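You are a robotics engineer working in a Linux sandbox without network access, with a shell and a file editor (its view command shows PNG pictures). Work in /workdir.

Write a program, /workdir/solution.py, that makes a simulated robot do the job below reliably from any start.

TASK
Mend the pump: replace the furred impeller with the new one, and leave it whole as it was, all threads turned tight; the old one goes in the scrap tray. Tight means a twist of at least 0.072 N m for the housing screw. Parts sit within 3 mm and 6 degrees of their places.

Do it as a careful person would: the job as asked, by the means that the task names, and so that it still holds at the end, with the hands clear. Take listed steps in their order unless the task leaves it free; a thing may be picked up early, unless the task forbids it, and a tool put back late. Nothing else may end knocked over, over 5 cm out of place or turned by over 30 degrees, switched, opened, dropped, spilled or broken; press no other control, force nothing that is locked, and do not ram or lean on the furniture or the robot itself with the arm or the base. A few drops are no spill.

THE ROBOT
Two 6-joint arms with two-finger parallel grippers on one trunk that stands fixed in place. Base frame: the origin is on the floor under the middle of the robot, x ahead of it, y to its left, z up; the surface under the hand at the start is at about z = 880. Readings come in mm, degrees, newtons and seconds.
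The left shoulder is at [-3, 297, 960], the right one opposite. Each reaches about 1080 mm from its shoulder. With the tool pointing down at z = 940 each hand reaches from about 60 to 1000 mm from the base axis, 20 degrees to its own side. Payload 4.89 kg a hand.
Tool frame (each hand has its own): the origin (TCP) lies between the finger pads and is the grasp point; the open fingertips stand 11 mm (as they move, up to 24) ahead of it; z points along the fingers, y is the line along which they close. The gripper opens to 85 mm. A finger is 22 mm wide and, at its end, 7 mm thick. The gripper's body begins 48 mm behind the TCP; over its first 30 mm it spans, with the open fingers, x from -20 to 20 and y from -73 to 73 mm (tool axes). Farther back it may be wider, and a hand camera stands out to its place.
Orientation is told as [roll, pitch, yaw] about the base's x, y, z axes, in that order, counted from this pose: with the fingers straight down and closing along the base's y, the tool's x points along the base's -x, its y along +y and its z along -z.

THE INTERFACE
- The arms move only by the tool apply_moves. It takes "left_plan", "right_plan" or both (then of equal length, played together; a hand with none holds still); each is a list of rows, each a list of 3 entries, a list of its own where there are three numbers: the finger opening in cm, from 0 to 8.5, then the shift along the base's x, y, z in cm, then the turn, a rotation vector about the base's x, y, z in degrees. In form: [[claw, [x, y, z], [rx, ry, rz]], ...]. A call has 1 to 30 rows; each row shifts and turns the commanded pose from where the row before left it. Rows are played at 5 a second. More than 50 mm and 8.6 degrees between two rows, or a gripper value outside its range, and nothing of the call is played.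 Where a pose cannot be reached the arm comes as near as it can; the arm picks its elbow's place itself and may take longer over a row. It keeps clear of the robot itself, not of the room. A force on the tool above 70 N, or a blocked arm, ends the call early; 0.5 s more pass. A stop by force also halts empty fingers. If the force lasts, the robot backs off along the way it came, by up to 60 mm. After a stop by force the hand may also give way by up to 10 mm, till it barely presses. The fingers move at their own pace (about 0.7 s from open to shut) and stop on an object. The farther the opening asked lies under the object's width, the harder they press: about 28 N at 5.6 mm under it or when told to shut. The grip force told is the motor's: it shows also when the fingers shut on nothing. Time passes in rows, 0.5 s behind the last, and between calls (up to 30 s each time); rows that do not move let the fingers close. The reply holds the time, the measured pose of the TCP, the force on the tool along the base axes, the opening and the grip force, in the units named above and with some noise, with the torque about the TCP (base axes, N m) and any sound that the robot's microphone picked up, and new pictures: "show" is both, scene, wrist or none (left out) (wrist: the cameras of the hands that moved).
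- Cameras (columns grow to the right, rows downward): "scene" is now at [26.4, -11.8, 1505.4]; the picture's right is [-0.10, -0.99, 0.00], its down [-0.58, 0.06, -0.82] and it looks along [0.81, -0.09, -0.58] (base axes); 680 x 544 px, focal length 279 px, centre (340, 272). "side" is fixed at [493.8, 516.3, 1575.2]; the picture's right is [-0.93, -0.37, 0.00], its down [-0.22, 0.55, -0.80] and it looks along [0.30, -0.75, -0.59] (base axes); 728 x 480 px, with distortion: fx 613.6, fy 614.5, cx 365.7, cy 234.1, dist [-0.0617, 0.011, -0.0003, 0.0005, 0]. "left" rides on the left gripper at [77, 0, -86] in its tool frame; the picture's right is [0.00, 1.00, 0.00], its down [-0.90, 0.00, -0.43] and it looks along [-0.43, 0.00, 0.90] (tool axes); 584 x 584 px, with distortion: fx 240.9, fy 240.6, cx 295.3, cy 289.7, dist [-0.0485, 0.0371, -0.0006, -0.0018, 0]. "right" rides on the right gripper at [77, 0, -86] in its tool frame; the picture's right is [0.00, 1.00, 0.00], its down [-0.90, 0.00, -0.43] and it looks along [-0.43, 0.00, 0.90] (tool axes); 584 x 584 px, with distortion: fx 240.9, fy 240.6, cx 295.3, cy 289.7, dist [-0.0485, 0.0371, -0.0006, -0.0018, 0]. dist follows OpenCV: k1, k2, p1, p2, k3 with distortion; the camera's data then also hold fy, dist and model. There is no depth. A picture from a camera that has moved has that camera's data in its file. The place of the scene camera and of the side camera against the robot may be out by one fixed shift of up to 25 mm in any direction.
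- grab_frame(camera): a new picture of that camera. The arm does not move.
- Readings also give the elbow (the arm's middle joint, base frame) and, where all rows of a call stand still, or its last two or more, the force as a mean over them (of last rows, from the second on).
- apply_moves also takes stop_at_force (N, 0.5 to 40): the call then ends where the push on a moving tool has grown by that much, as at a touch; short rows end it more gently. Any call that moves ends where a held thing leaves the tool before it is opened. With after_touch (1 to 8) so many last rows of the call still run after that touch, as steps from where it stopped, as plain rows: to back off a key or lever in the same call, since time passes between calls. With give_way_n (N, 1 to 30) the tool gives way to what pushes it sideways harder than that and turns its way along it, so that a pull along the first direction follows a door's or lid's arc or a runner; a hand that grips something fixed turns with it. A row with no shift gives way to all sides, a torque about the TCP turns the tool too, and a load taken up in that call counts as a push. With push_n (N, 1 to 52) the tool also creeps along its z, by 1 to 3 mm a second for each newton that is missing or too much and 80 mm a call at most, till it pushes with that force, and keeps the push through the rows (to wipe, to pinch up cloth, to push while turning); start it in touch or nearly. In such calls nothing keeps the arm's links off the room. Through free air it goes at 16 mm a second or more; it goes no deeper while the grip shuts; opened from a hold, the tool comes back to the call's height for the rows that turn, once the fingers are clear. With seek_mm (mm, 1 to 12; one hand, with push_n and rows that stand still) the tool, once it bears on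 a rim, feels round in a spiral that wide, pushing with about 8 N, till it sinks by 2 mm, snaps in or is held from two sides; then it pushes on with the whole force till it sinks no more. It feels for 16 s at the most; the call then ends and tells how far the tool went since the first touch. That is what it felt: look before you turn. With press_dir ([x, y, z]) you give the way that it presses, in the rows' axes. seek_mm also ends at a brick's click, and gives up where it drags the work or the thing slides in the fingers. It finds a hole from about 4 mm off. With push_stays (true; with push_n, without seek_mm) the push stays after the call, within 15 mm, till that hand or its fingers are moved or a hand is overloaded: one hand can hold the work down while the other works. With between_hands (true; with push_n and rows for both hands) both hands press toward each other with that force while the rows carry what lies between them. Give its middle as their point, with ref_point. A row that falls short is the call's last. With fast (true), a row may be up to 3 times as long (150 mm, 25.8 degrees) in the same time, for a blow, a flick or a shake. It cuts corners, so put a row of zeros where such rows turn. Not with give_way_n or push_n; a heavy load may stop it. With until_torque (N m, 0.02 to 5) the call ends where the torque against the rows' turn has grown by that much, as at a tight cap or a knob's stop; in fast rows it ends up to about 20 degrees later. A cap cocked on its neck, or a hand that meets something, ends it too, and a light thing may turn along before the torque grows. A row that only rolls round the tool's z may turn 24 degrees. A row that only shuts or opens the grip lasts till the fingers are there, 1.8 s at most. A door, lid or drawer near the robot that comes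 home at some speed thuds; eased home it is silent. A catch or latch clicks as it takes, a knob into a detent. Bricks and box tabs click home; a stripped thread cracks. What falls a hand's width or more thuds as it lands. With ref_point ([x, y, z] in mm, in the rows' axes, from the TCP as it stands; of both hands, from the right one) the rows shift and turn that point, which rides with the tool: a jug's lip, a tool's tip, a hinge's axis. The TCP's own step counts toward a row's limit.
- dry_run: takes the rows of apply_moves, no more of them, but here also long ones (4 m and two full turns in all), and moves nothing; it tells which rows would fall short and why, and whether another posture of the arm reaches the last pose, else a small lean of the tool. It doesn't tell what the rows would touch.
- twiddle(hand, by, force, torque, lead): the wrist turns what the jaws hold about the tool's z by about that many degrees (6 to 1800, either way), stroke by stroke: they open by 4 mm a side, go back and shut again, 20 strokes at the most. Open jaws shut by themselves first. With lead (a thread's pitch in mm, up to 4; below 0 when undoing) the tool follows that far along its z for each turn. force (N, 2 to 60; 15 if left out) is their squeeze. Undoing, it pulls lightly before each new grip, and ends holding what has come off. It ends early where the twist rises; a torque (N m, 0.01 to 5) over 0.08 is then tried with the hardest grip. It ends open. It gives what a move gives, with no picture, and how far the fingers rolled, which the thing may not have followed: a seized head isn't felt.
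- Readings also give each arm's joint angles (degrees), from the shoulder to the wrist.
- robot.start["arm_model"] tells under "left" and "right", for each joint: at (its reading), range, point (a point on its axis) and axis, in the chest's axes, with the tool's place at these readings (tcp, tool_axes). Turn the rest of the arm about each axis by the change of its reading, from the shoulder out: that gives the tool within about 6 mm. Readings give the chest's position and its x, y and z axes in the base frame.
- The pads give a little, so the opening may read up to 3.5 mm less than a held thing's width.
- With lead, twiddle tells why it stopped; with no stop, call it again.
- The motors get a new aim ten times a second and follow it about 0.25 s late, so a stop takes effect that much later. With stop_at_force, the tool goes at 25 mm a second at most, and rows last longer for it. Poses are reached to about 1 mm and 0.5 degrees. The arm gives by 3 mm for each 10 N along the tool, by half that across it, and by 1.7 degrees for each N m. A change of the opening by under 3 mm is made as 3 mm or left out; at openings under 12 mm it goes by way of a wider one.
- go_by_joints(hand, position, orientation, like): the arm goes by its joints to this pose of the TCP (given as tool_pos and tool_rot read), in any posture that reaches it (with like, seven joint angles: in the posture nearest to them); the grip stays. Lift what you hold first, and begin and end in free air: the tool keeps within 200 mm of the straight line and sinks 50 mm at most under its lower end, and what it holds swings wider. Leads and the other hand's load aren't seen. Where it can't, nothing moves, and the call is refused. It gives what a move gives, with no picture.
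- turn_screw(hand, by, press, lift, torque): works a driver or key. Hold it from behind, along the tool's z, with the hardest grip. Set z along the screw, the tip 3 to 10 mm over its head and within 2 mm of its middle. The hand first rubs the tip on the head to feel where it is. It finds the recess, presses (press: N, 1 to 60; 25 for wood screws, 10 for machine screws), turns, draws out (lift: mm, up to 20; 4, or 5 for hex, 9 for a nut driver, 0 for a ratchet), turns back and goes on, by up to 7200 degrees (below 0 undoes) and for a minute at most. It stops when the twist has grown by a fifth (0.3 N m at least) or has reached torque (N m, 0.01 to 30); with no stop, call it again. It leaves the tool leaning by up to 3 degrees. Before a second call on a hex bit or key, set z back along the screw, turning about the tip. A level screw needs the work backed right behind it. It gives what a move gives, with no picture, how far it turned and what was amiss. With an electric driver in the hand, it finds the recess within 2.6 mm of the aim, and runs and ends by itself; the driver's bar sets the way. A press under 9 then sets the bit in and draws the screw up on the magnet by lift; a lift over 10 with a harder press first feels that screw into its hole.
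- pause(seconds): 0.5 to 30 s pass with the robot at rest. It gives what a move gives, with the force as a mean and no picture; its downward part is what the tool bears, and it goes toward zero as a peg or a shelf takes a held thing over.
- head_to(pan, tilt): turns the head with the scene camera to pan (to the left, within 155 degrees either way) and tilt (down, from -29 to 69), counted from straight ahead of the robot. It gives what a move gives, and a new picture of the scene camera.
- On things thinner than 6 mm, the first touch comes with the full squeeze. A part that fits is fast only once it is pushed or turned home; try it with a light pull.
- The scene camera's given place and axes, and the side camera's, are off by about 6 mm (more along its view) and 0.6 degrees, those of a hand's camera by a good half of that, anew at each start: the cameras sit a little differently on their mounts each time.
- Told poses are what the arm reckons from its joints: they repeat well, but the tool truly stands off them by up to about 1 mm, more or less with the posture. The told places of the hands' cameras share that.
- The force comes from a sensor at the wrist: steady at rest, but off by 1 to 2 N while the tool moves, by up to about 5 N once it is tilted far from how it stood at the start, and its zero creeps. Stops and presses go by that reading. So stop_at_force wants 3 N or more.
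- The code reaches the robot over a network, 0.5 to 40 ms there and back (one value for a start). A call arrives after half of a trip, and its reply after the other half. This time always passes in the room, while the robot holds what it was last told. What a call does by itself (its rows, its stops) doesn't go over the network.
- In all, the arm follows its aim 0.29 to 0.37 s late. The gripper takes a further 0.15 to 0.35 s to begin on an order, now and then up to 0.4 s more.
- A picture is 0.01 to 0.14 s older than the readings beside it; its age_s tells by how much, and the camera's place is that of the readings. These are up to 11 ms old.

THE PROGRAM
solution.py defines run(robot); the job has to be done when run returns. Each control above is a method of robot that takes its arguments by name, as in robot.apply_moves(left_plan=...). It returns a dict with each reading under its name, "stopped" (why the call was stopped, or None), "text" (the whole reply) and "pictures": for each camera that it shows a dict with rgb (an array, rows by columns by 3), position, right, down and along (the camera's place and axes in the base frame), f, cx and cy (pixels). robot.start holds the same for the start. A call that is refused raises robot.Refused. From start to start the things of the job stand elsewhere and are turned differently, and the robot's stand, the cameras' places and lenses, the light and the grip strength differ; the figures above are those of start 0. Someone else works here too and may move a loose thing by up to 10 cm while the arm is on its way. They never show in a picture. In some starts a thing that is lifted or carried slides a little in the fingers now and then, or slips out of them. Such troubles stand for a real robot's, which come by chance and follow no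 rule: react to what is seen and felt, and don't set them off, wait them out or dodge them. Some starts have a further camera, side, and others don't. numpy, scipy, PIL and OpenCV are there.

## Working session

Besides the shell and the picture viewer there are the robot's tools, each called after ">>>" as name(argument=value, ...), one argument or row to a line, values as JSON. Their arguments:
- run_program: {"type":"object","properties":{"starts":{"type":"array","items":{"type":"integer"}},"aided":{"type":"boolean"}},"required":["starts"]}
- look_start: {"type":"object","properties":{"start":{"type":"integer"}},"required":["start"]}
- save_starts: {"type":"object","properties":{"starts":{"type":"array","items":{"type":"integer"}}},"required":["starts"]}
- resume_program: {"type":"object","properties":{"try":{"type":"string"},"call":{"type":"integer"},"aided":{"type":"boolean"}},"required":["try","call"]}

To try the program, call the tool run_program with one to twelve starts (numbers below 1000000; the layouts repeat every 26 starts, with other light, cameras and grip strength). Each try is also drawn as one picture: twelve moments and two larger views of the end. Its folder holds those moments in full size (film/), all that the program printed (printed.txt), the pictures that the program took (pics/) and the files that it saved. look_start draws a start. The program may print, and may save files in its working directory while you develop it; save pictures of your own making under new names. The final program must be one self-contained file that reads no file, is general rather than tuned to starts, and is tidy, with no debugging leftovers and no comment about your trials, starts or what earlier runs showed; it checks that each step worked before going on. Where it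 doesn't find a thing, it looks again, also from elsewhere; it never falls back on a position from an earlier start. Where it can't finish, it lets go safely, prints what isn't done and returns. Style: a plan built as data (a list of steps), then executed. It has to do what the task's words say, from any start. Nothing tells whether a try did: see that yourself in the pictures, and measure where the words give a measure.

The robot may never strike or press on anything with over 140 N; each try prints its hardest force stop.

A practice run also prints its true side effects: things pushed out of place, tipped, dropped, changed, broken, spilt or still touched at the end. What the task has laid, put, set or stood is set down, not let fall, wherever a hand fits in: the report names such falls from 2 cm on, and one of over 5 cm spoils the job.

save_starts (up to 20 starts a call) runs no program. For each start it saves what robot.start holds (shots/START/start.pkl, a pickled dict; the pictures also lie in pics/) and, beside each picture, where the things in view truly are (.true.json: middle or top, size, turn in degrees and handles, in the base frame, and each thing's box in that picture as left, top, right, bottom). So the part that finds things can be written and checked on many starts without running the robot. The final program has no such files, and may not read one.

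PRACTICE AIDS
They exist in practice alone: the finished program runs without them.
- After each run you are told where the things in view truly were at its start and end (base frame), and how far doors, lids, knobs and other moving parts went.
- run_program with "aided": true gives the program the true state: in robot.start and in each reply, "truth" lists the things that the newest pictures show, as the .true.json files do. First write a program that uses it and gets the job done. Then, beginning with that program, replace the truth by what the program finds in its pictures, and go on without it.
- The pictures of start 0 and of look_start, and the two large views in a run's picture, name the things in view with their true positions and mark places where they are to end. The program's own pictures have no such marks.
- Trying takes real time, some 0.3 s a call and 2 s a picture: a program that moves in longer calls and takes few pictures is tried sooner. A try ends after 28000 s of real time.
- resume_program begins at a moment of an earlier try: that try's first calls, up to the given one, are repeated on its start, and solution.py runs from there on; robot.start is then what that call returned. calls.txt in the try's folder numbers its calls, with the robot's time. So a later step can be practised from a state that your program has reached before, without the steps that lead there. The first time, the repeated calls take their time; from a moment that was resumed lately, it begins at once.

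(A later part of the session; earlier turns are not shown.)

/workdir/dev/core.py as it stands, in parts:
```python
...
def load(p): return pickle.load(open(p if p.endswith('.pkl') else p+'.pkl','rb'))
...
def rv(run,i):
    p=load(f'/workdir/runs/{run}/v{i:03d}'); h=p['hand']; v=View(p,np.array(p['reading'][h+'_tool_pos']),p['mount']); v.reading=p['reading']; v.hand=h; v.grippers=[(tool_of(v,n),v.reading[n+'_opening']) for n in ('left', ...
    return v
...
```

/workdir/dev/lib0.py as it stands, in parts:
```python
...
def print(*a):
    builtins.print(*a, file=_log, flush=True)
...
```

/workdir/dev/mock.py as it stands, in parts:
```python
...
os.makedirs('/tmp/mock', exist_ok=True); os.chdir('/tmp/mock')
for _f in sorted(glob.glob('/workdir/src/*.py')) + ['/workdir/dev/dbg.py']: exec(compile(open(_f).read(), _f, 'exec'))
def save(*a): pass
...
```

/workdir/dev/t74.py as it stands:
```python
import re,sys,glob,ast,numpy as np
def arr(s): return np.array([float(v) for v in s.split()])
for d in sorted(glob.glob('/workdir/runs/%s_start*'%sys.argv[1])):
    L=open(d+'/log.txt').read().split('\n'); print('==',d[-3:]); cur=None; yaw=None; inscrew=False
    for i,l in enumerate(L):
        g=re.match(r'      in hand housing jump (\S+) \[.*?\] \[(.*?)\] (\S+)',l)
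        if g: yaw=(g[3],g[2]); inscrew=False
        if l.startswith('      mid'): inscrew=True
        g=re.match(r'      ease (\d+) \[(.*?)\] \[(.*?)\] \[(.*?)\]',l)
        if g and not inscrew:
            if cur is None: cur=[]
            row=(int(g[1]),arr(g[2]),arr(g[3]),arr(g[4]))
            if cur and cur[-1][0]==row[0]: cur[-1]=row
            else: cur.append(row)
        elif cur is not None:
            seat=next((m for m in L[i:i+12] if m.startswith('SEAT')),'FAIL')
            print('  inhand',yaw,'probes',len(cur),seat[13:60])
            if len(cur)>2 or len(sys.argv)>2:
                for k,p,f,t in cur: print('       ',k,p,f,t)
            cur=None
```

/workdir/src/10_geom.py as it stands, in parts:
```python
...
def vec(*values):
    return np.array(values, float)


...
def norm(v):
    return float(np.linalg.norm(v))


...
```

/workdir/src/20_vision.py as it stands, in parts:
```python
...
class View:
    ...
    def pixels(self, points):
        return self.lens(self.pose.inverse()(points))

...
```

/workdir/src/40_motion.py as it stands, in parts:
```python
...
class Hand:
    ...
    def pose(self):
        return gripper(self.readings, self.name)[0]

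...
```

View /tmp/a.png

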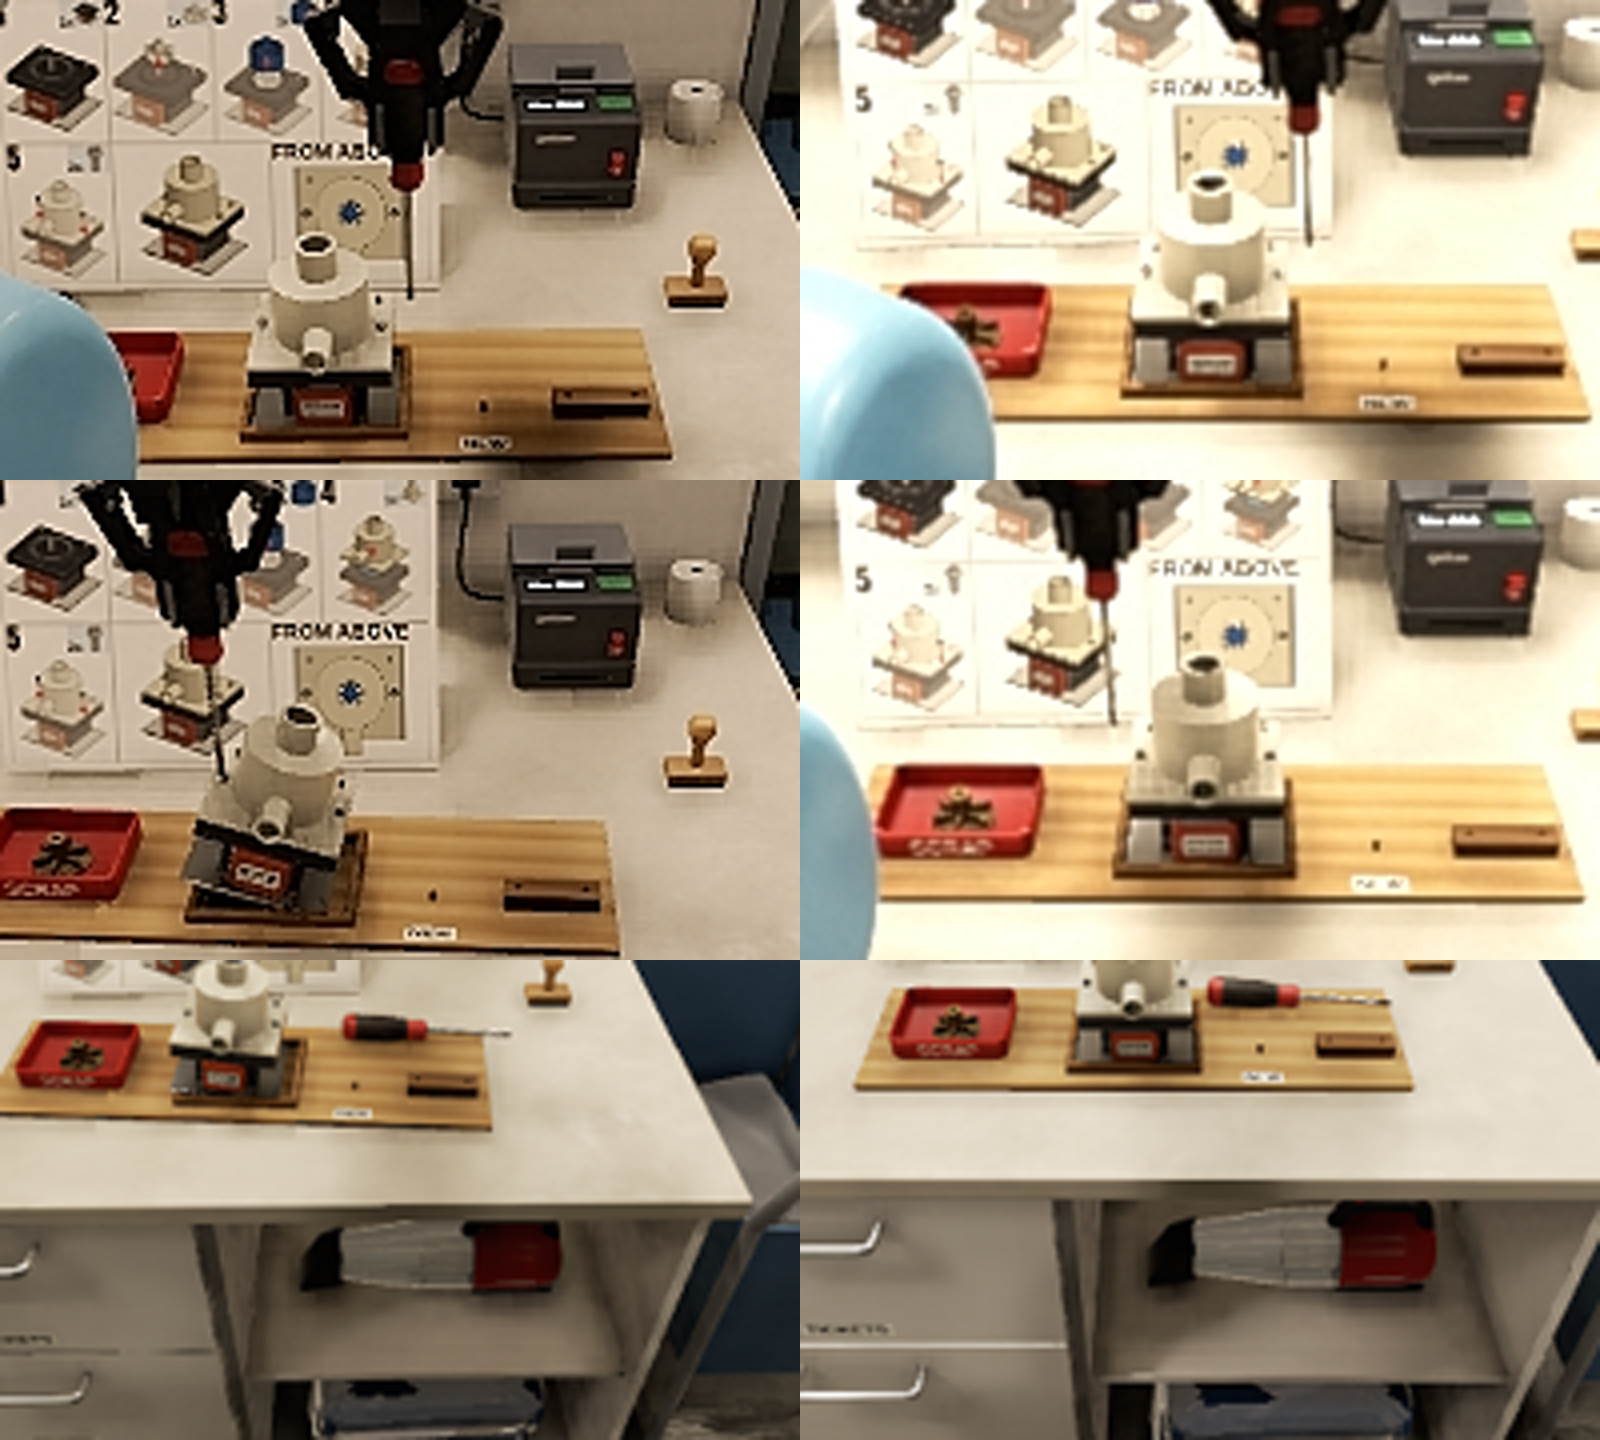

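```bash
cd /workdir && python3 dev/t74.py 047 x | cut -c1-110; for s in 213 216; do echo == $s; grep -n "STEP\|TROUBLE\|SEAT\|contact\|speck\|room" runs/047_start$s/log.txt | cut -c1-130 | sed -n '9,70p'; done
```

```text
== 212
  inhand ('0.13', '-0.13  0.    0.1 ') probes 1 [ 0.19 -0.82 -0.3 ] 0.41 0.39 0.78
        0 [-0.53 -0.03  2.3 ] [-0.1  0.2 -0.5] [-0.04 -0.05  0.01]
== 213
  inhand ('-0.19', '-0.09  0.    0.21') probes 1 [ 0.33  0.12 -0.06] -0.8 0.08 0.84
        0 [0.15 0.25 3.1 ] [ 1.3 -0.7  0.6] [0.08 0.   0.06]
== 214
  inhand ('-0.18', ' 0.11 -0.    0.46') probes 1 [ 0.03  0.04 -0.44] 0.01 0.21 0.82
        0 [0.74 0.07 3.3 ] [0.3 0.4 0.4] [-0.06  0.04  0.  ]
== 215
  inhand ('-0.14', '0.07 0.   0.25') probes 1 [ 0.91  0.33 -0.39] -0.39 0.15 0.89
        0 [ 0.27 -0.05  3.2 ] [0.2 1.1 1.1] [-0.14  0.05  0.01]
== 216
  inhand ('0.2', '0.18 0.   0.76') probes 1 [ 1.06 -0.17 -0.17] 0.35 0.15 0.87
        0 [0.6  0.39 2.7 ] [0.  0.6 0.4] [-0.12  0.04  0.01]
== 217
  inhand ('-0.31', '-0.59  0.    0.34') probes 1 [ 0.07  0.03 -0.07] 0.22 0.08 0.89
        0 [-0.18 -0.29  3.4 ] [-0.4  0.5  0.2] [-0.06 -0.07 -0.03]
== 218
  inhand ('-0.05', '-0.1   0.    0.24') probes 1 [ 0.27 -0.26 -0.29] -0.63 0.07 0.83
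        0 [0.45 0.1  3.2 ] [0.3 0.  0.6] [0.   0.04 0.03]
== 219
  inhand ('0.05', '-0.03  0.    0.2 ') probes 1 [ 0.15 -0.6   0.13] 0.79 0.05 0.85
        0 [ 0.26 -0.47  3.5 ] [-0.1 -0.4  0.1] [ 0.04  0.02 -0.03]
== 220
  inhand ('0.04', '-0.48 -0.    0.08') probes 1 [ 0.4  -0.29 -0.16] 0.39 0.09 0.91
        0 [ 0.32 -0.19  3.3 ] [0.  0.3 0.1] [-0.06 -0.12 -0.02]
== 221
  inhand ('-0.43', '-0.06  0.    0.01') probes 1 [ 0.36 -0.01 -0.34] 0.04 0.14 0.89
        0 [0.25 0.12 3.  ] [ 0.6 -0.1  0.5] [-0.01  0.1   0.01]
== 222
  inhand ('-0.1', '0.13 0.   0.44') probes 1 [ 0.2   0.01 -0.38] -0.91 0.04 0.89
        0 [ 0.12 -0.24  3.2 ] [ 0.8 -0.1  0.1] [ 0.    0.08 -0.01]
== 223
  inhand ('-0.25', '-0.01  0.    0.13') probes 1 [0.13 0.04 0.  ] 0.14 0.19 0.86
        0 [0.23 0.27 3.2 ] [0.2 0.1 0.7] [-0.01  0.03  0.  ]
== 213
152:STEP take off the housing t 295.9
179:STEP take off the strainer t 377.6
197:STEP put the furred impeller in the scrap tray t 415.2
217:STEP fit the new impeller t 450.1
237:SEAT new impeller [0.86 0.1  0.15] 1.06 0.07 0.94
238:STEP fit the strainer t 498.2
256:SEAT strainer [-0.05  0.52  0.76] -0.34 0.47 0.82
257:STEP fit the housing t 539.3
288:SEAT housing [ 0.33  0.12 -0.06] -0.8 0.08 0.84
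289:STEP tighten the first screw t 605.8
309:contact [  0.34 -49.54  13.05]
351:STEP tighten the second screw t 761.6
358:TROUBLE the screwdriver's tip has not met the screw t 778.7
359:STEP fetch the second screw t 783.9
371:      speck -10.0 [797.99  76.75 884.24] 87.66 0.71
374:      speck 0 [875.54 -20.34 894.38] -146.61 0.6
375:      speck 0 [905.11 -29.83 894.3 ] -122.37 0.38
376:      speck 0 [907.64  44.74 894.19] 179.09 0.69
377:      speck -10.0 [883.03 -20.52 884.37] -144.99 0.59
378:      speck -10.0 [913.38 -30.2  884.32] -121.87 0.38
380:      speck 0 [994.08   6.89 894.15] 138.17 0.69
383:STEP tighten the second screw t 848.9
402:TROUBLE the screwdriver's tip has not met the screw t 914.1
403:STEP fetch the second screw t 919.3
415:      speck -10.0 [799.24  75.06 884.17] 74.37 0.56
418:      speck 0 [906.56  43.02 894.15] -177.72 0.64
419:      speck 0 [902.04 -17.91 894.12] -172.73 0.48
420:      speck -10.0 [882.72 -21.22 884.3 ] -147.81 0.57
421:      speck -10.0 [910.01 -18.28 884.14] -172.05 0.47
423:      speck 0 [994.52   6.86 894.05] 137.7 0.79
426:STEP tighten the second screw t 982.2
445:TROUBLE the screwdriver's tip has not met the screw t 1047.7
446:STEP fetch the second screw t 1052.8
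458:      speck -10.0 [799.54  75.14 884.16] 75.45 0.51
461:      speck 0 [908.12  42.81 894.11] -176.96 0.73
465:      speck 0 [ 665.61 -326.66  894.08] 33.12 0.49
466:STEP tighten the second screw t 1116.2
485:TROUBLE the screwdriver's tip has not met the screw t 1182.4
486:STEP fetch the second screw t 1187.6
498:      speck -10.0 [797.39  76.44 884.24] 87.65 0.82
501:      speck 0 [907.81  43.99 894.21] -179.94 0.76
502:      speck 0 [904.69 -16.7  894.01] 123.52 0.4
503:      speck -10.0 [883.74 -20.51 884.26] -141.84 0.51
505:      speck 0 [994.01   7.34 894.16] 136.12 0.76
508:      speck -10.0 [ 665.63 -330.6   884.07] 32.62 0.53
509:STEP tighten the second screw t 1252.1
528:TROUBLE the screwdriver's tip has not met the screw t 1317.1
== 216
158:STEP take off the housing t 327.1
181:STEP take off the strainer t 396.6
199:STEP put the furred impeller in the scrap tray t 435.0
219:STEP fit the new impeller t 470.9
240:SEAT new impeller [0.44 0.49 0.34] 5.47 0.1 0.92
241:TROUBLE the new impeller does not sit right t 520.7
242:STEP fit the new impeller t 520.7
263:SEAT new impeller [0.05 0.05 0.4 ] -2.04 0.04 0.92
264:STEP fit the strainer t 574.9
282:SEAT strainer [ 0.29 -0.3   0.65] 0.4 0.31 0.77
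283:STEP fit the housing t 615.5
315:SEAT housing [ 1.06 -0.17 -0.17] 0.35 0.15 0.87
316:STEP tighten the first screw t 683.1
330:TROUBLE the screwdriver's tip has not met the screw t 729.1
331:STEP fetch the first screw t 734.4
350:      speck 0 [791.75 -89.34 894.77] -65.64 0.58
353:      speck 0 [800.26 -58.2  894.66] -110.38 0.76
354:      speck 0 [933.88 -79.96 894.71] 10.46 0.51
357:      speck 0 [986.43  59.61 894.82] 68.59 0.73
358:      speck -10.0 [995.76  58.98 884.8 ] 68.92 0.82
361:      speck 0 [ 590.54 -231.32  894.56] -122.32 0.55
362:      speck 0 [ 590.77 -428.42  894.65] -93.62 0.48
363:      speck -10.0 [ 585.13 -238.71  884.46] -79.07 0.58
365:STEP tighten the first screw t 844.0
390:TROUBLE the screwdriver's tip has not met the screw t 932.1
391:STEP fetch the first screw t 937.5
410:      speck 0 [791.06 -89.62 894.58] -66.61 0.62
413:      speck 0 [801.32 -94.75 894.59] -17.26 0.64
414:      speck 0 [933.69 -81.83 894.75] 9.0 0.53
415:      speck -10.0 [807.45 -95.79 884.66] -17.93 0.69
417:      speck 0 [ 846.59 -154.37  894.5 ] 44.69 0.64
420:      speck -10.0 [ 581.87 -237.14  884.61] -175.47 0.7
422:STEP tighten the first screw t 1039.6
447:TROUBLE the screwdriver's tip has not met the screw t 1124.5
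448:STEP fetch the first screw t 1130.0
466:      speck -10.0 [798.85 -27.38 884.84] 85.24 0.84
468:      speck 0 [790.91 -88.47 894.53] -70.67 0.55
471:      speck 0 [ 780.76 -101.73  894.74] -63.9 0.58
472:      speck 0 [803.36 -93.09 894.59] -151.65 0.64
473:      speck 0 [879.19 -90.69 894.54] -179.64 0.49
474:      speck -10.0 [ 786.06 -103.1   884.65] -64.16 0.67
475:      speck -10.0 [808.79 -93.55 884.52] -154.3 0.62
476:      speck -10.0 [887.89 -91.89 884.58] -178.62 0.47
479:      speck 0 [ 846.43 -152.19  894.44] 45.04 0.62
482:      speck 0 [ 581.14 -236.96  894.65] -171.4 0.64
483:      speck 0 [ 590.44 -430.2   894.45] -96.98 0.44
484:      speck -10.0 [ 584.14 -239.77  884.66] -80.56 0.64
486:STEP tighten the first screw t 1242.8
511:TROUBLE the screwdriver's tip has not met the screw t 1331.3
512:STEP fetch the first screw t 1337.0
526:TROUBLE the screwdriver has slipped out of the right hand t 1391.5
527:STEP fetch the first screw t 1401.2
531:      speck 0 [795.06 -89.51 894.64] 62.47 0.6
534:      speck 0 [ 842.32 -138.81  894.58] 115.01 0.58
537:      speck 0 [ 581.26 -234.4   894.66] -167.32 0.62
538:      speck 0 [ 591.47 -429.6   894.83] -95.8 0.53
539:      speck -10.0 [ 582.09 -238.17  884.63] -168.27 0.58
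541:STEP tighten the first screw t 1431.8
554:TROUBLE the screwdriver is not to be made out in the hand t 1461.5
```

```bash
cd /workdir && for s in 213 216; do echo == $s; awk '/STEP fit the housing/,/STEP tighten/' runs/047_start$s/log.txt | cut -c1-150; done; awk '/STEP take off the housing/,/STEP take off the strainer/' runs/047_start213/log.txt | cut -c1-150
```

```text
== 213
STEP fit the housing t 539.3
  pic 60 left
      fit housing [656.63  89.11 878.85] -0.1 0.2 share 0.91 colour 1.0
grip for housing 5 0 8.0
  pic 61 left
      fit housing [656.69  89.29 879.18] -0.1 0.1 share 0.83 colour 1.0
      fit housing [656.71  89.37 879.2 ] 0.0 0.0 share 0.83 colour 1.0
grip t 555.3 left [655.2, 90.8, 965.3] [0.3, -5.2, -29.0] F [1.6, 0.7, 0.3] T [0.04, 0.16, 0.02] op 31.6 40.5 J 86.8 -11.7 
  pic 62 left
      in hand housing jump 0.44 [-0.24  0.    0.23] [-0.09  0.    0.21] -0.19 pad 0.08 0.82
      reckoned [ 792.68   28.89 1020.5 ]
      ease 0 [-0.15  0.15 12.5 ] [ 0.1 -0.1 -0.1] [0.01 0.02 0.  ]
      ease 0 [-0.25 -0.05 12.2 ] [ 0.4  0.3 -0.3] [-0.06  0.05  0.  ]
      ease 0 [-0.15 -0.05 11.8 ] [ 0.1  0.2 -0.1] [-0.04  0.01  0.  ]
      ease 0 [ 0.35  0.25 10.3 ] [ 1.5  0.1 -0.2] [ 0.    0.02 -0.03]
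      ease 0 [ 0.25  0.25 10.3 ] [ 1.2  0.  -0.1] [ 0.04 -0.01 -0.03]
      ease 0 [-0.15  0.25  9.2 ] [ 2.3 -0.1 -0.4] [ 0.12 -0.15 -0.05]
      ease 0 [0.15 0.15 9.  ] [ 0.8 -0.7 -0.1] [ 0.06 -0.07 -0.03]
      ease 0 [0.25 0.35 7.4 ] [ 0.2 -0.1 -0.6] [ 0.02 -0.04  0.  ]
      ease 0 [-0.05  0.25  7.1 ] [ 0.7 -0.3  0. ] [ 0.05 -0.04 -0.02]
      ease 0 [0.05 0.35 7.1 ] [ 0.8 -0.9  0.2] [ 0.12 -0.05  0.  ]
      ease 0 [0.25 0.15 5.8 ] [ 0.4 -0.5 -0.3] [0.08 0.05 0.01]
      ease 0 [0.35 0.25 4.5 ] [0.9 0.2 0. ] [-0.07  0.   -0.02]
      ease 0 [-0.05  0.25  4.3 ] [2.4 0.1 0.2] [ 0.03 -0.13 -0.01]
      ease 0 [0.15 0.25 3.1 ] [ 1.3 -0.7  0.6] [0.08 0.   0.06]
   STOP left 595.6 stopped in row 4 (left hand): the force on the tool changed by as much as was asked; the commanded pose now lies on the row's line,
put t 595.6 left [792.2, 29.9, 1041.7] [-0.1, -5.3, -28.0] F [1.9, 0.5, -0.4] T [-0.05, 0.15, 0.02] op 31.6 40.8 J 41.7 -9.6 stopped in row 4 (left ha
      left [ 0.32 -0.34  0.41]
  pic 63 left
  pic 64 left
      fit housing [794.05  29.22 955.15] -0.3 0.1 share 0.84 colour 1.0
SEAT housing [ 0.33  0.12 -0.06] -0.8 0.08 0.84
STEP tighten the first screw t 605.8
== 216
STEP fit the housing t 615.5
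  pic 66 right
      fit housing [658.51 -69.97 879.14] 0.3 0.1 share 0.83 colour 1.0
grip for housing 0 0 8.0
  pic 67 right
      fit housing [658.73 -69.88 879.32] 0.5 0.2 share 0.79 colour 1.0
      fit housing [658.47 -70.   879.71] 0.4 0.0 share 0.74 colour 1.0
grip t 629.7 right [658.8, -69.6, 964.0] [0.1, -0.1, 30.4] F [0.4, -0.1, 1.0] T [0.03, 0.0, 0.01] op 31.7 38.4 J 79.1 -11.3 
  pic 68 right
      in hand housing jump 1.03 [-0.08  0.    0.76] [0.18 0.   0.76] 0.2 pad 0.52 0.76
      reckoned [ 794.87  -69.68 1020.82]
      ease 0 [ 0.4   0.59 13.  ] [-0.1  0.1  0.2] [-0.02  0.    0.  ]
      ease 0 [ 0.5   0.49 11.6 ] [-0.1  0.1  0.3] [-0.02  0.    0.01]
      ease 0 [ 0.6   0.49 11.3 ] [-0.2  0.   0.2] [0. 0. 0.]
      ease 0 [ 0.5   0.29 10.8 ] [0.  0.2 0.4] [-0.03  0.    0.  ]
      ease 0 [0.7  0.49 9.6 ] [0.  0.3 0.4] [-0.04  0.02  0.01]
      ease 0 [0.7  0.49 9.6 ] [-0.1  0.2  0.5] [-0.03  0.    0.02]
      ease 0 [0.8  0.49 8.3 ] [-0.1  0.2  0.6] [-0.03  0.01  0.01]
      ease 0 [0.8  0.59 8.2 ] [-0.1  0.1  0.4] [-0.02 -0.01  0.01]
      ease 0 [0.8  0.69 7.1 ] [-0.2  0.5  0.8] [-0.04  0.    0.  ]
      ease 0 [0.8  0.69 6.8 ] [-0.1  0.5  0.6] [-0.07  0.02  0.01]
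      ease 0 [0.8  0.49 5.2 ] [ 0.2 -0.8 -2. ] [-0.04 -0.09 -0.04]
      ease 0 [0.8  0.49 4.9 ] [-0.2  0.   0.3] [-0.09  0.04 -0.02]
      ease 0 [0.6  0.49 4.8 ] [-0.4  0.5  0.5] [-0.08  0.02  0.01]
      ease 0 [0.7  0.49 3.9 ] [-0.4  0.4  0.6] [-0.08  0.    0.01]
      ease 0 [0.6  0.39 2.7 ] [0.  0.6 0.4] [-0.12  0.04  0.01]
   STOP right 671.2 stopped in row 4 (right hand): the force on the tool changed by as much as was asked; the commanded pose now lies on the row's lin
put t 671.2 right [795.7, -69.6, 1041.0] [-0.4, 0.1, 29.9] F [0.4, 0.5, -0.2] T [-0.06, 0.06, 0.01] op 31.7 37.4 J 37.1 -13.8 stopped in row 4 (right 
      left [ 0.54 -0.66  1.  ]
  pic 69 right
  pic 70 right
      fit housing [795.83 -70.01 955.54] 0.4 0.2 share 0.87 colour 1.0
SEAT housing [ 1.06 -0.17 -0.17] 0.35 0.15 0.87
STEP tighten the first screw t 683.1
STEP take off the housing t 295.9
  pic 31 left
      in hand screwdriver jump 0.23 [ 0.16  0.   -0.  ] [-0.23  0.   -0.  ] 0.0 pad 0.22 0.61
closing -179.56
grip t 317.2 right [773.7, -111.3, 1037.0] [0.1, -45.2, 89.7] F [2.5, -1.2, 1.0] T [0.14, 0.21, 0.2] op 27.2 41.3 J 71.9 -89.3 
taken [-86.4    0.     5.97] [118.1   -0.     6.68]
roll 0.11
   STOP right 329.8 stopped in row 8 (right hand): the force on the tool changed by as much as was asked; the commanded pose now lies on the row's lin
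  pic 32 right
      fit screwdriver [851.21 -42.52 908.43] 1.1 93.4 share 0.88 colour 1.0
  pic 33 left
place housing [-137.   60.  -10.]
  pic 34 left
      fit housing [793.95  28.95 955.02] 0.1 0.3 share 0.93 colour 1.0
grip for housing 5 0 8.0
  pic 35 left
      fit housing [794.02  29.15 955.19] 0.2 0.1 share 0.85 colour 1.0
      fit housing [794.06  29.18 955.2 ] 0.2 0.0 share 0.86 colour 1.0
grip t 355.4 left [792.3, 30.4, 1041.1] [0.1, -5.0, -27.8] F [0.2, 0.5, 0.5] T [-0.06, 0.01, 0.0] op 31.6 40.0 J 41.2 -9.3 
  pic 36 left
      in hand housing jump 1.49 [-0.41  0.    0.47] [-1.18  0.    0.53] 0.18 pad -0.57 0.7
      reckoned [656.55  89.54 944.5 ]
   STOP left 372.1 stopped in row 28 (left hand): the force on the tool changed by as much as was asked; the commanded pose now lies on the row's line
put t 372.1 left [654.8, 90.3, 964.8] [0.1, -5.0, -27.9] F [0.9, 0.0, -0.3] T [-0.05, 0.03, 0.02] op 31.6 40.7 J 86.6 -10.5 stopped in row 28 (left ha
      left [ 0.2   0.29 -0.3 ]
  pic 37 left
      fit housing [656.56  89.33 878.78] -0.0 0.2 share 0.91 colour 1.0
STEP take off the strainer t 377.6
```

```bash
cd /workdir && cat > dev/t76.py <<'E'
import sys; sys.path.insert(0,'/workdir/dev')
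from core import *
# usage: RUN x y z half i j k : zoom round a base point
run=sys.argv[1]; p=vec(*map(float,sys.argv[2:5])); half=float(sys.argv[5])
ims=[]
for i in sys.argv[6:]:
    v=rv(run,int(i)); c=v.pixels(p); d=norm(v.pose.p-p); h=int(half*241/d*1.15)
    M=np.array([[240/h,0,240-c[0]*240/h],[0,240/h,240-c[1]*240/h]])
    im=cv2.warpAffine(v.rgb,M,(480,480),flags=cv2.INTER_CUBIC); cv2.putText(im,i,(5,20),0,.7,(255,0,0),2); ims.append(im)
while len(ims)%4: ims.append(ims[0]*0)
cv2.imwrite('/tmp/a.png',np.vstack([np.hstack(ims[k:k+4]) for k in range(0,len(ims),4)])[...,::-1])
E
python3 dev/t76.py 047_start213 795 30 965 70 34 35 63 64; cp /tmp/a.png /tmp/b.png; python3 dev/t76.py 047_start213 656 89 890 70 37 60 61 61; cp /tmp/a.png /tmp/c.png;  python3 dev/t76.py 047_start216 795 -70 965 70 69 70 72 73; python3 -c "
import cv2,numpy as np; cv2.imwrite('/tmp/a.png',np.vstack([cv2.imread('/tmp/%s.png'%k) for k in 'bca']))"
```

```text
(no output)
```

View /tmp/a.png

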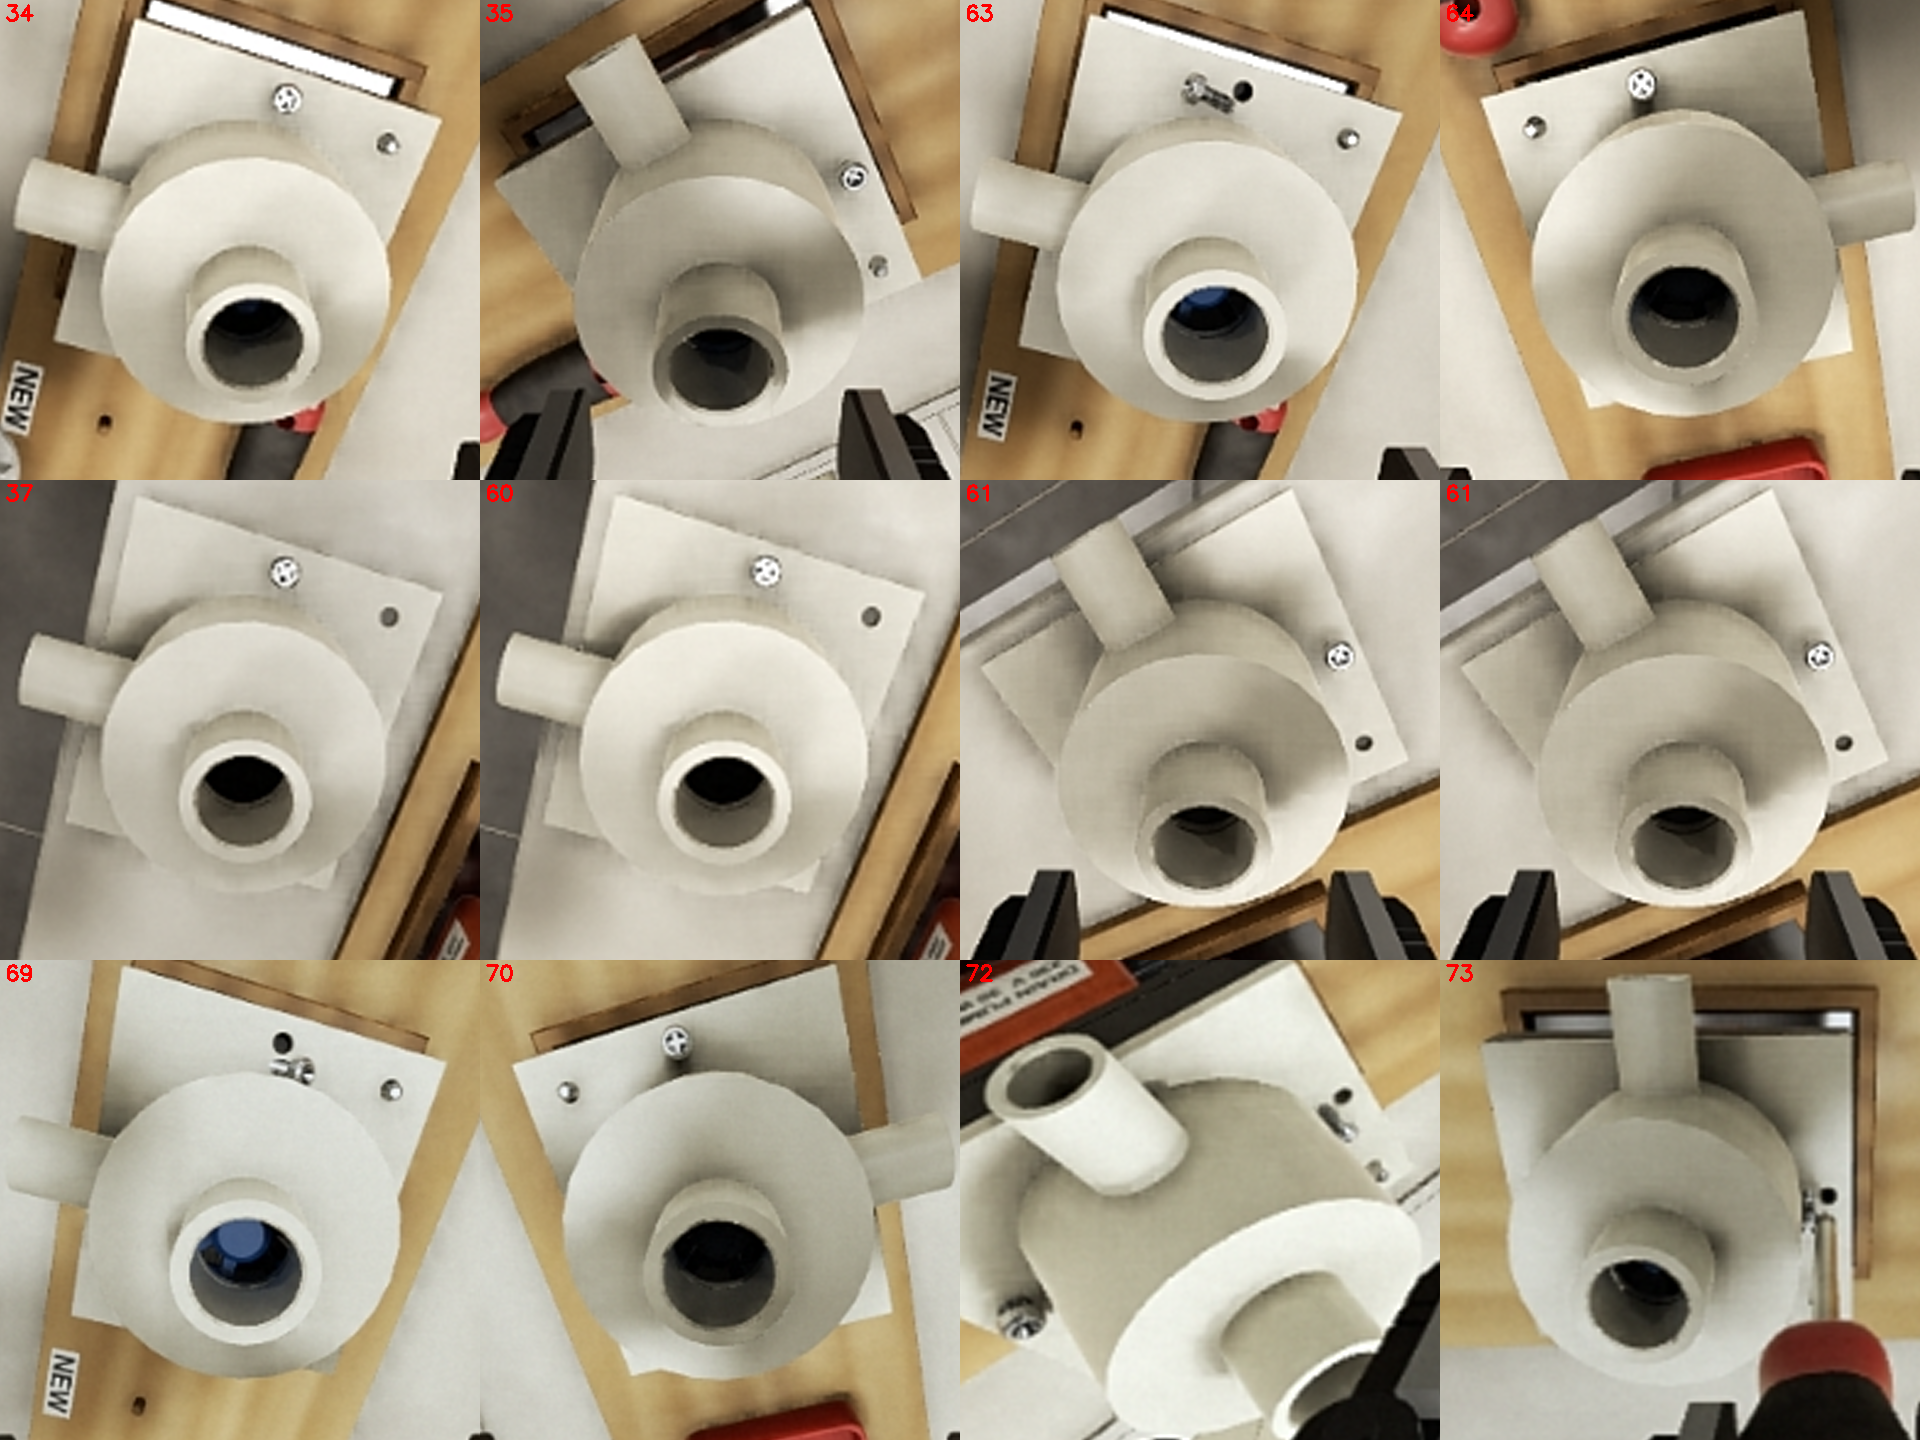

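```bash
cd /workdir && ls -d runs/04[1-6]* | tr '\n' ' '; ls runs/04*/rec.pkl | tr '\n' ' '; ls dev | tr '\n' ' '; python3 - <<'E'
import pickle,glob,numpy as np
for f in sorted(glob.glob('/workdir/runs/04*/rec.pkl')):
    r=pickle.load(open(f,'rb'))
    bad=[(i,x) for i,x in enumerate(r) if any(q[0][2]!=962 or (q[2] or 0)>5 for q in x['dn'][0])]
    print(f[14:26],len(r),'bad',len(bad))
    last=-5
    for i,x in bad:
        if i>last+1: print('    ',i,x['recipe'],np.round(x['off'],2)[[0,1,5]],'up',x['up'][0],'dn',x['dn'][0],x['trace'][-1])
        last=i
E
```

```text
runs/041_start200 runs/042_start200 runs/043_start200 runs/044_start300 runs/044_start301 runs/044_start302 runs/044_start303 runs/044_start304 runs/044_start305 runs/044_start306 runs/044_start307 runs/044_start308 runs/044_start309 runs/044_start310 runs/044_start311 runs/045_start200 runs/046_start312 runs/046_start313 runs/046_start315 runs/046_start316 runs/046_start317 runs/046_start318 runs/046_start319 runs/046_start320 runs/046_start321 runs/046_start323 runs/046_start324 runs/046_start325 runs/044_start300/rec.pkl runs/044_start302/rec.pkl runs/044_start305/rec.pkl runs/044_start306/rec.pkl runs/044_start307/rec.pkl runs/044_start308/rec.pkl runs/044_start309/rec.pkl runs/044_start310/rec.pkl runs/044_start311/rec.pkl ba0.py brief.py c0.npy cal007.pkl cam.py core.py dbg.py e_ab.txt e_cyc2.txt e_cycle.txt e_land.py e_land.txt e_loop.txt e_seat.py e_stray.py ed.py exp1.py kin.py lib0.py mk.sh mock.py mockall.sh mont.py seatpics.py strokes.py t1.py t10.py t11.py t12.py t13.py t14.py t15.py t16.py t17.py t18.py t19.py t2.py t20.py t21.py t22.py t23.py t24.py t25.py t26.py t27.py t28.py t29.py t3.py t30.py t31.py t32.py t4.py t40.py t41.py t5.py t50.py t51.py t52.py t53.py t54.py t55.py t6.py t60.py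 t61.py t62.py t63.py t64.py t65.py t66.py t67.py t68.py t7.py t70.py t71.py t72.py t73.py t74.py t75.py t76.py t8.py t9.py tune.py v.py 044_start300 10 bad 7
     3 b [-0. -0. -0.] up [([794.0, 80.0, 971.0], 76.0, 1), ([794.0, -18.0, 970.0], 124.0, 1)] dn [([796.0, 78.0, 962.0], 72.0, 0), ([798.0, -82.0, 893.0], 42.0, 78)] (-0.39, -0.31, 1.8, -0.05, 0.21, 0.8, 0.4, 0.2)
044_start302 1 bad 0
044_start305 2 bad 1
     1 b [-0.  0. -0.] up [([795.0, 29.0, 970.0], 179.0, 1), ([794.0, -68.0, 971.0], 167.0, 1)] dn [([795.0, 28.0, 962.0], 164.0, 0), ([797.0, -67.0, 963.0], 176.0, 28)] (0.19, 0.03, 1.61, -0.19, 0.14, -0.3, -0.6, -0.2)
044_start306 16 bad 0
044_start307 9 bad 5
     4 d [ 0. -0. -0.] up [([794.0, 28.0, 970.0], 151.0, 0), ([795.0, -68.0, 970.0], -143.0, 0)] dn [([794.0, 28.0, 962.0], 177.0, 0), ([820.0, -95.0, 893.0], -74.0, 78)] (0.09, -0.02, 1.73, -0.34, 0.45, 0.0, 0.4, 0.2)
044_start308 4 bad 1
     3 b [ 0. -0. -0.] up [([745.0, 127.0, 971.0], 139.0, 1), ([745.0, 31.0, 970.0], 131.0, 1)] dn [([746.0, 127.0, 963.0], 108.0, 21), ([745.0, 32.0, 962.0], -68.0, 0)] (0.22, 0.25, 1.74, -0.04, 0.33, 0.5, 0.2, -0.3)
044_start309 13 bad 3
     3 a [-0. -0. -0.] up [([794.0, -22.0, 971.0], 175.0, 0), ([796.0, -119.0, 972.0], 156.0, 0)] dn [([790.0, -19.0, 964.0], 176.0, 1), ([795.0, -118.0, 962.0], 176.0, 0)] (0.69, -0.05, 2.97, -0.25, 0.24, -0.7, -2.1, 4.7)
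     8 d [-0.36  0.72  0.09] up [([795.0, -21.0, 970.0], 145.0, 1), ([796.0, -118.0, 970.0], -119.0, 1)] dn [([795.0, -22.0, 962.0], 143.0, 0), ([796.0, -119.0, 963.0], -154.0, 21)] (0.25, 0.68, 1.71, 0.32, 0.24, -0.6, -0.4, -0.4)
044_start310 8 bad 1
     3 b [-0.27  1.42 -0.58] up [([846.0, -72.0, 971.0], 168.0, 0), ([845.0, -168.0, 971.0], 165.0, 0)] dn [([847.0, -70.0, 968.0], 168.0, 2), ([846.0, -166.0, 968.0], 164.0, 2)] (-0.35, 2.66, 10.28, -0.53, 0.71, -3.9, 1.5, 15.5)
044_start311 14 bad 4
     2 b [-0.53 -0.15  0.12] up [([746.0, 128.0, 970.0], 154.0, 1), ([745.0, 32.0, 970.0], 132.0, 1)] dn [([746.0, 126.0, 962.0], 147.0, 21), ([745.0, 32.0, 962.0], 118.0, 0)] (-0.53, -0.34, 1.21, 0.57, 0.13, -0.1, 0.1, -0.2)
     4 a [ 0. -0. -0.] up [([745.0, 128.0, 969.0], 152.0, 1), ([744.0, 31.0, 968.0], 131.0, 1)] dn [([745.0, 127.0, 962.0], 145.0, 0), ([744.0, 31.0, 963.0], -4.0, 23)] (0.22, 0.02, 1.63, -0.03, 0.31, -0.9, 0.6, 1.4)
     12 b [-1.09 -0.19 -0.53] up [([745.0, 128.0, 970.0], 109.0, 0), ([746.0, 31.0, 970.0], -37.0, 0)] dn [([747.0, 129.0, 963.0], -151.0, 29), ([746.0, 30.0, 963.0], -10.0, 29)] (-1.36, -0.09, 1.45, -0.26, 0.06, 0.0, 0.4, 0.3)
```

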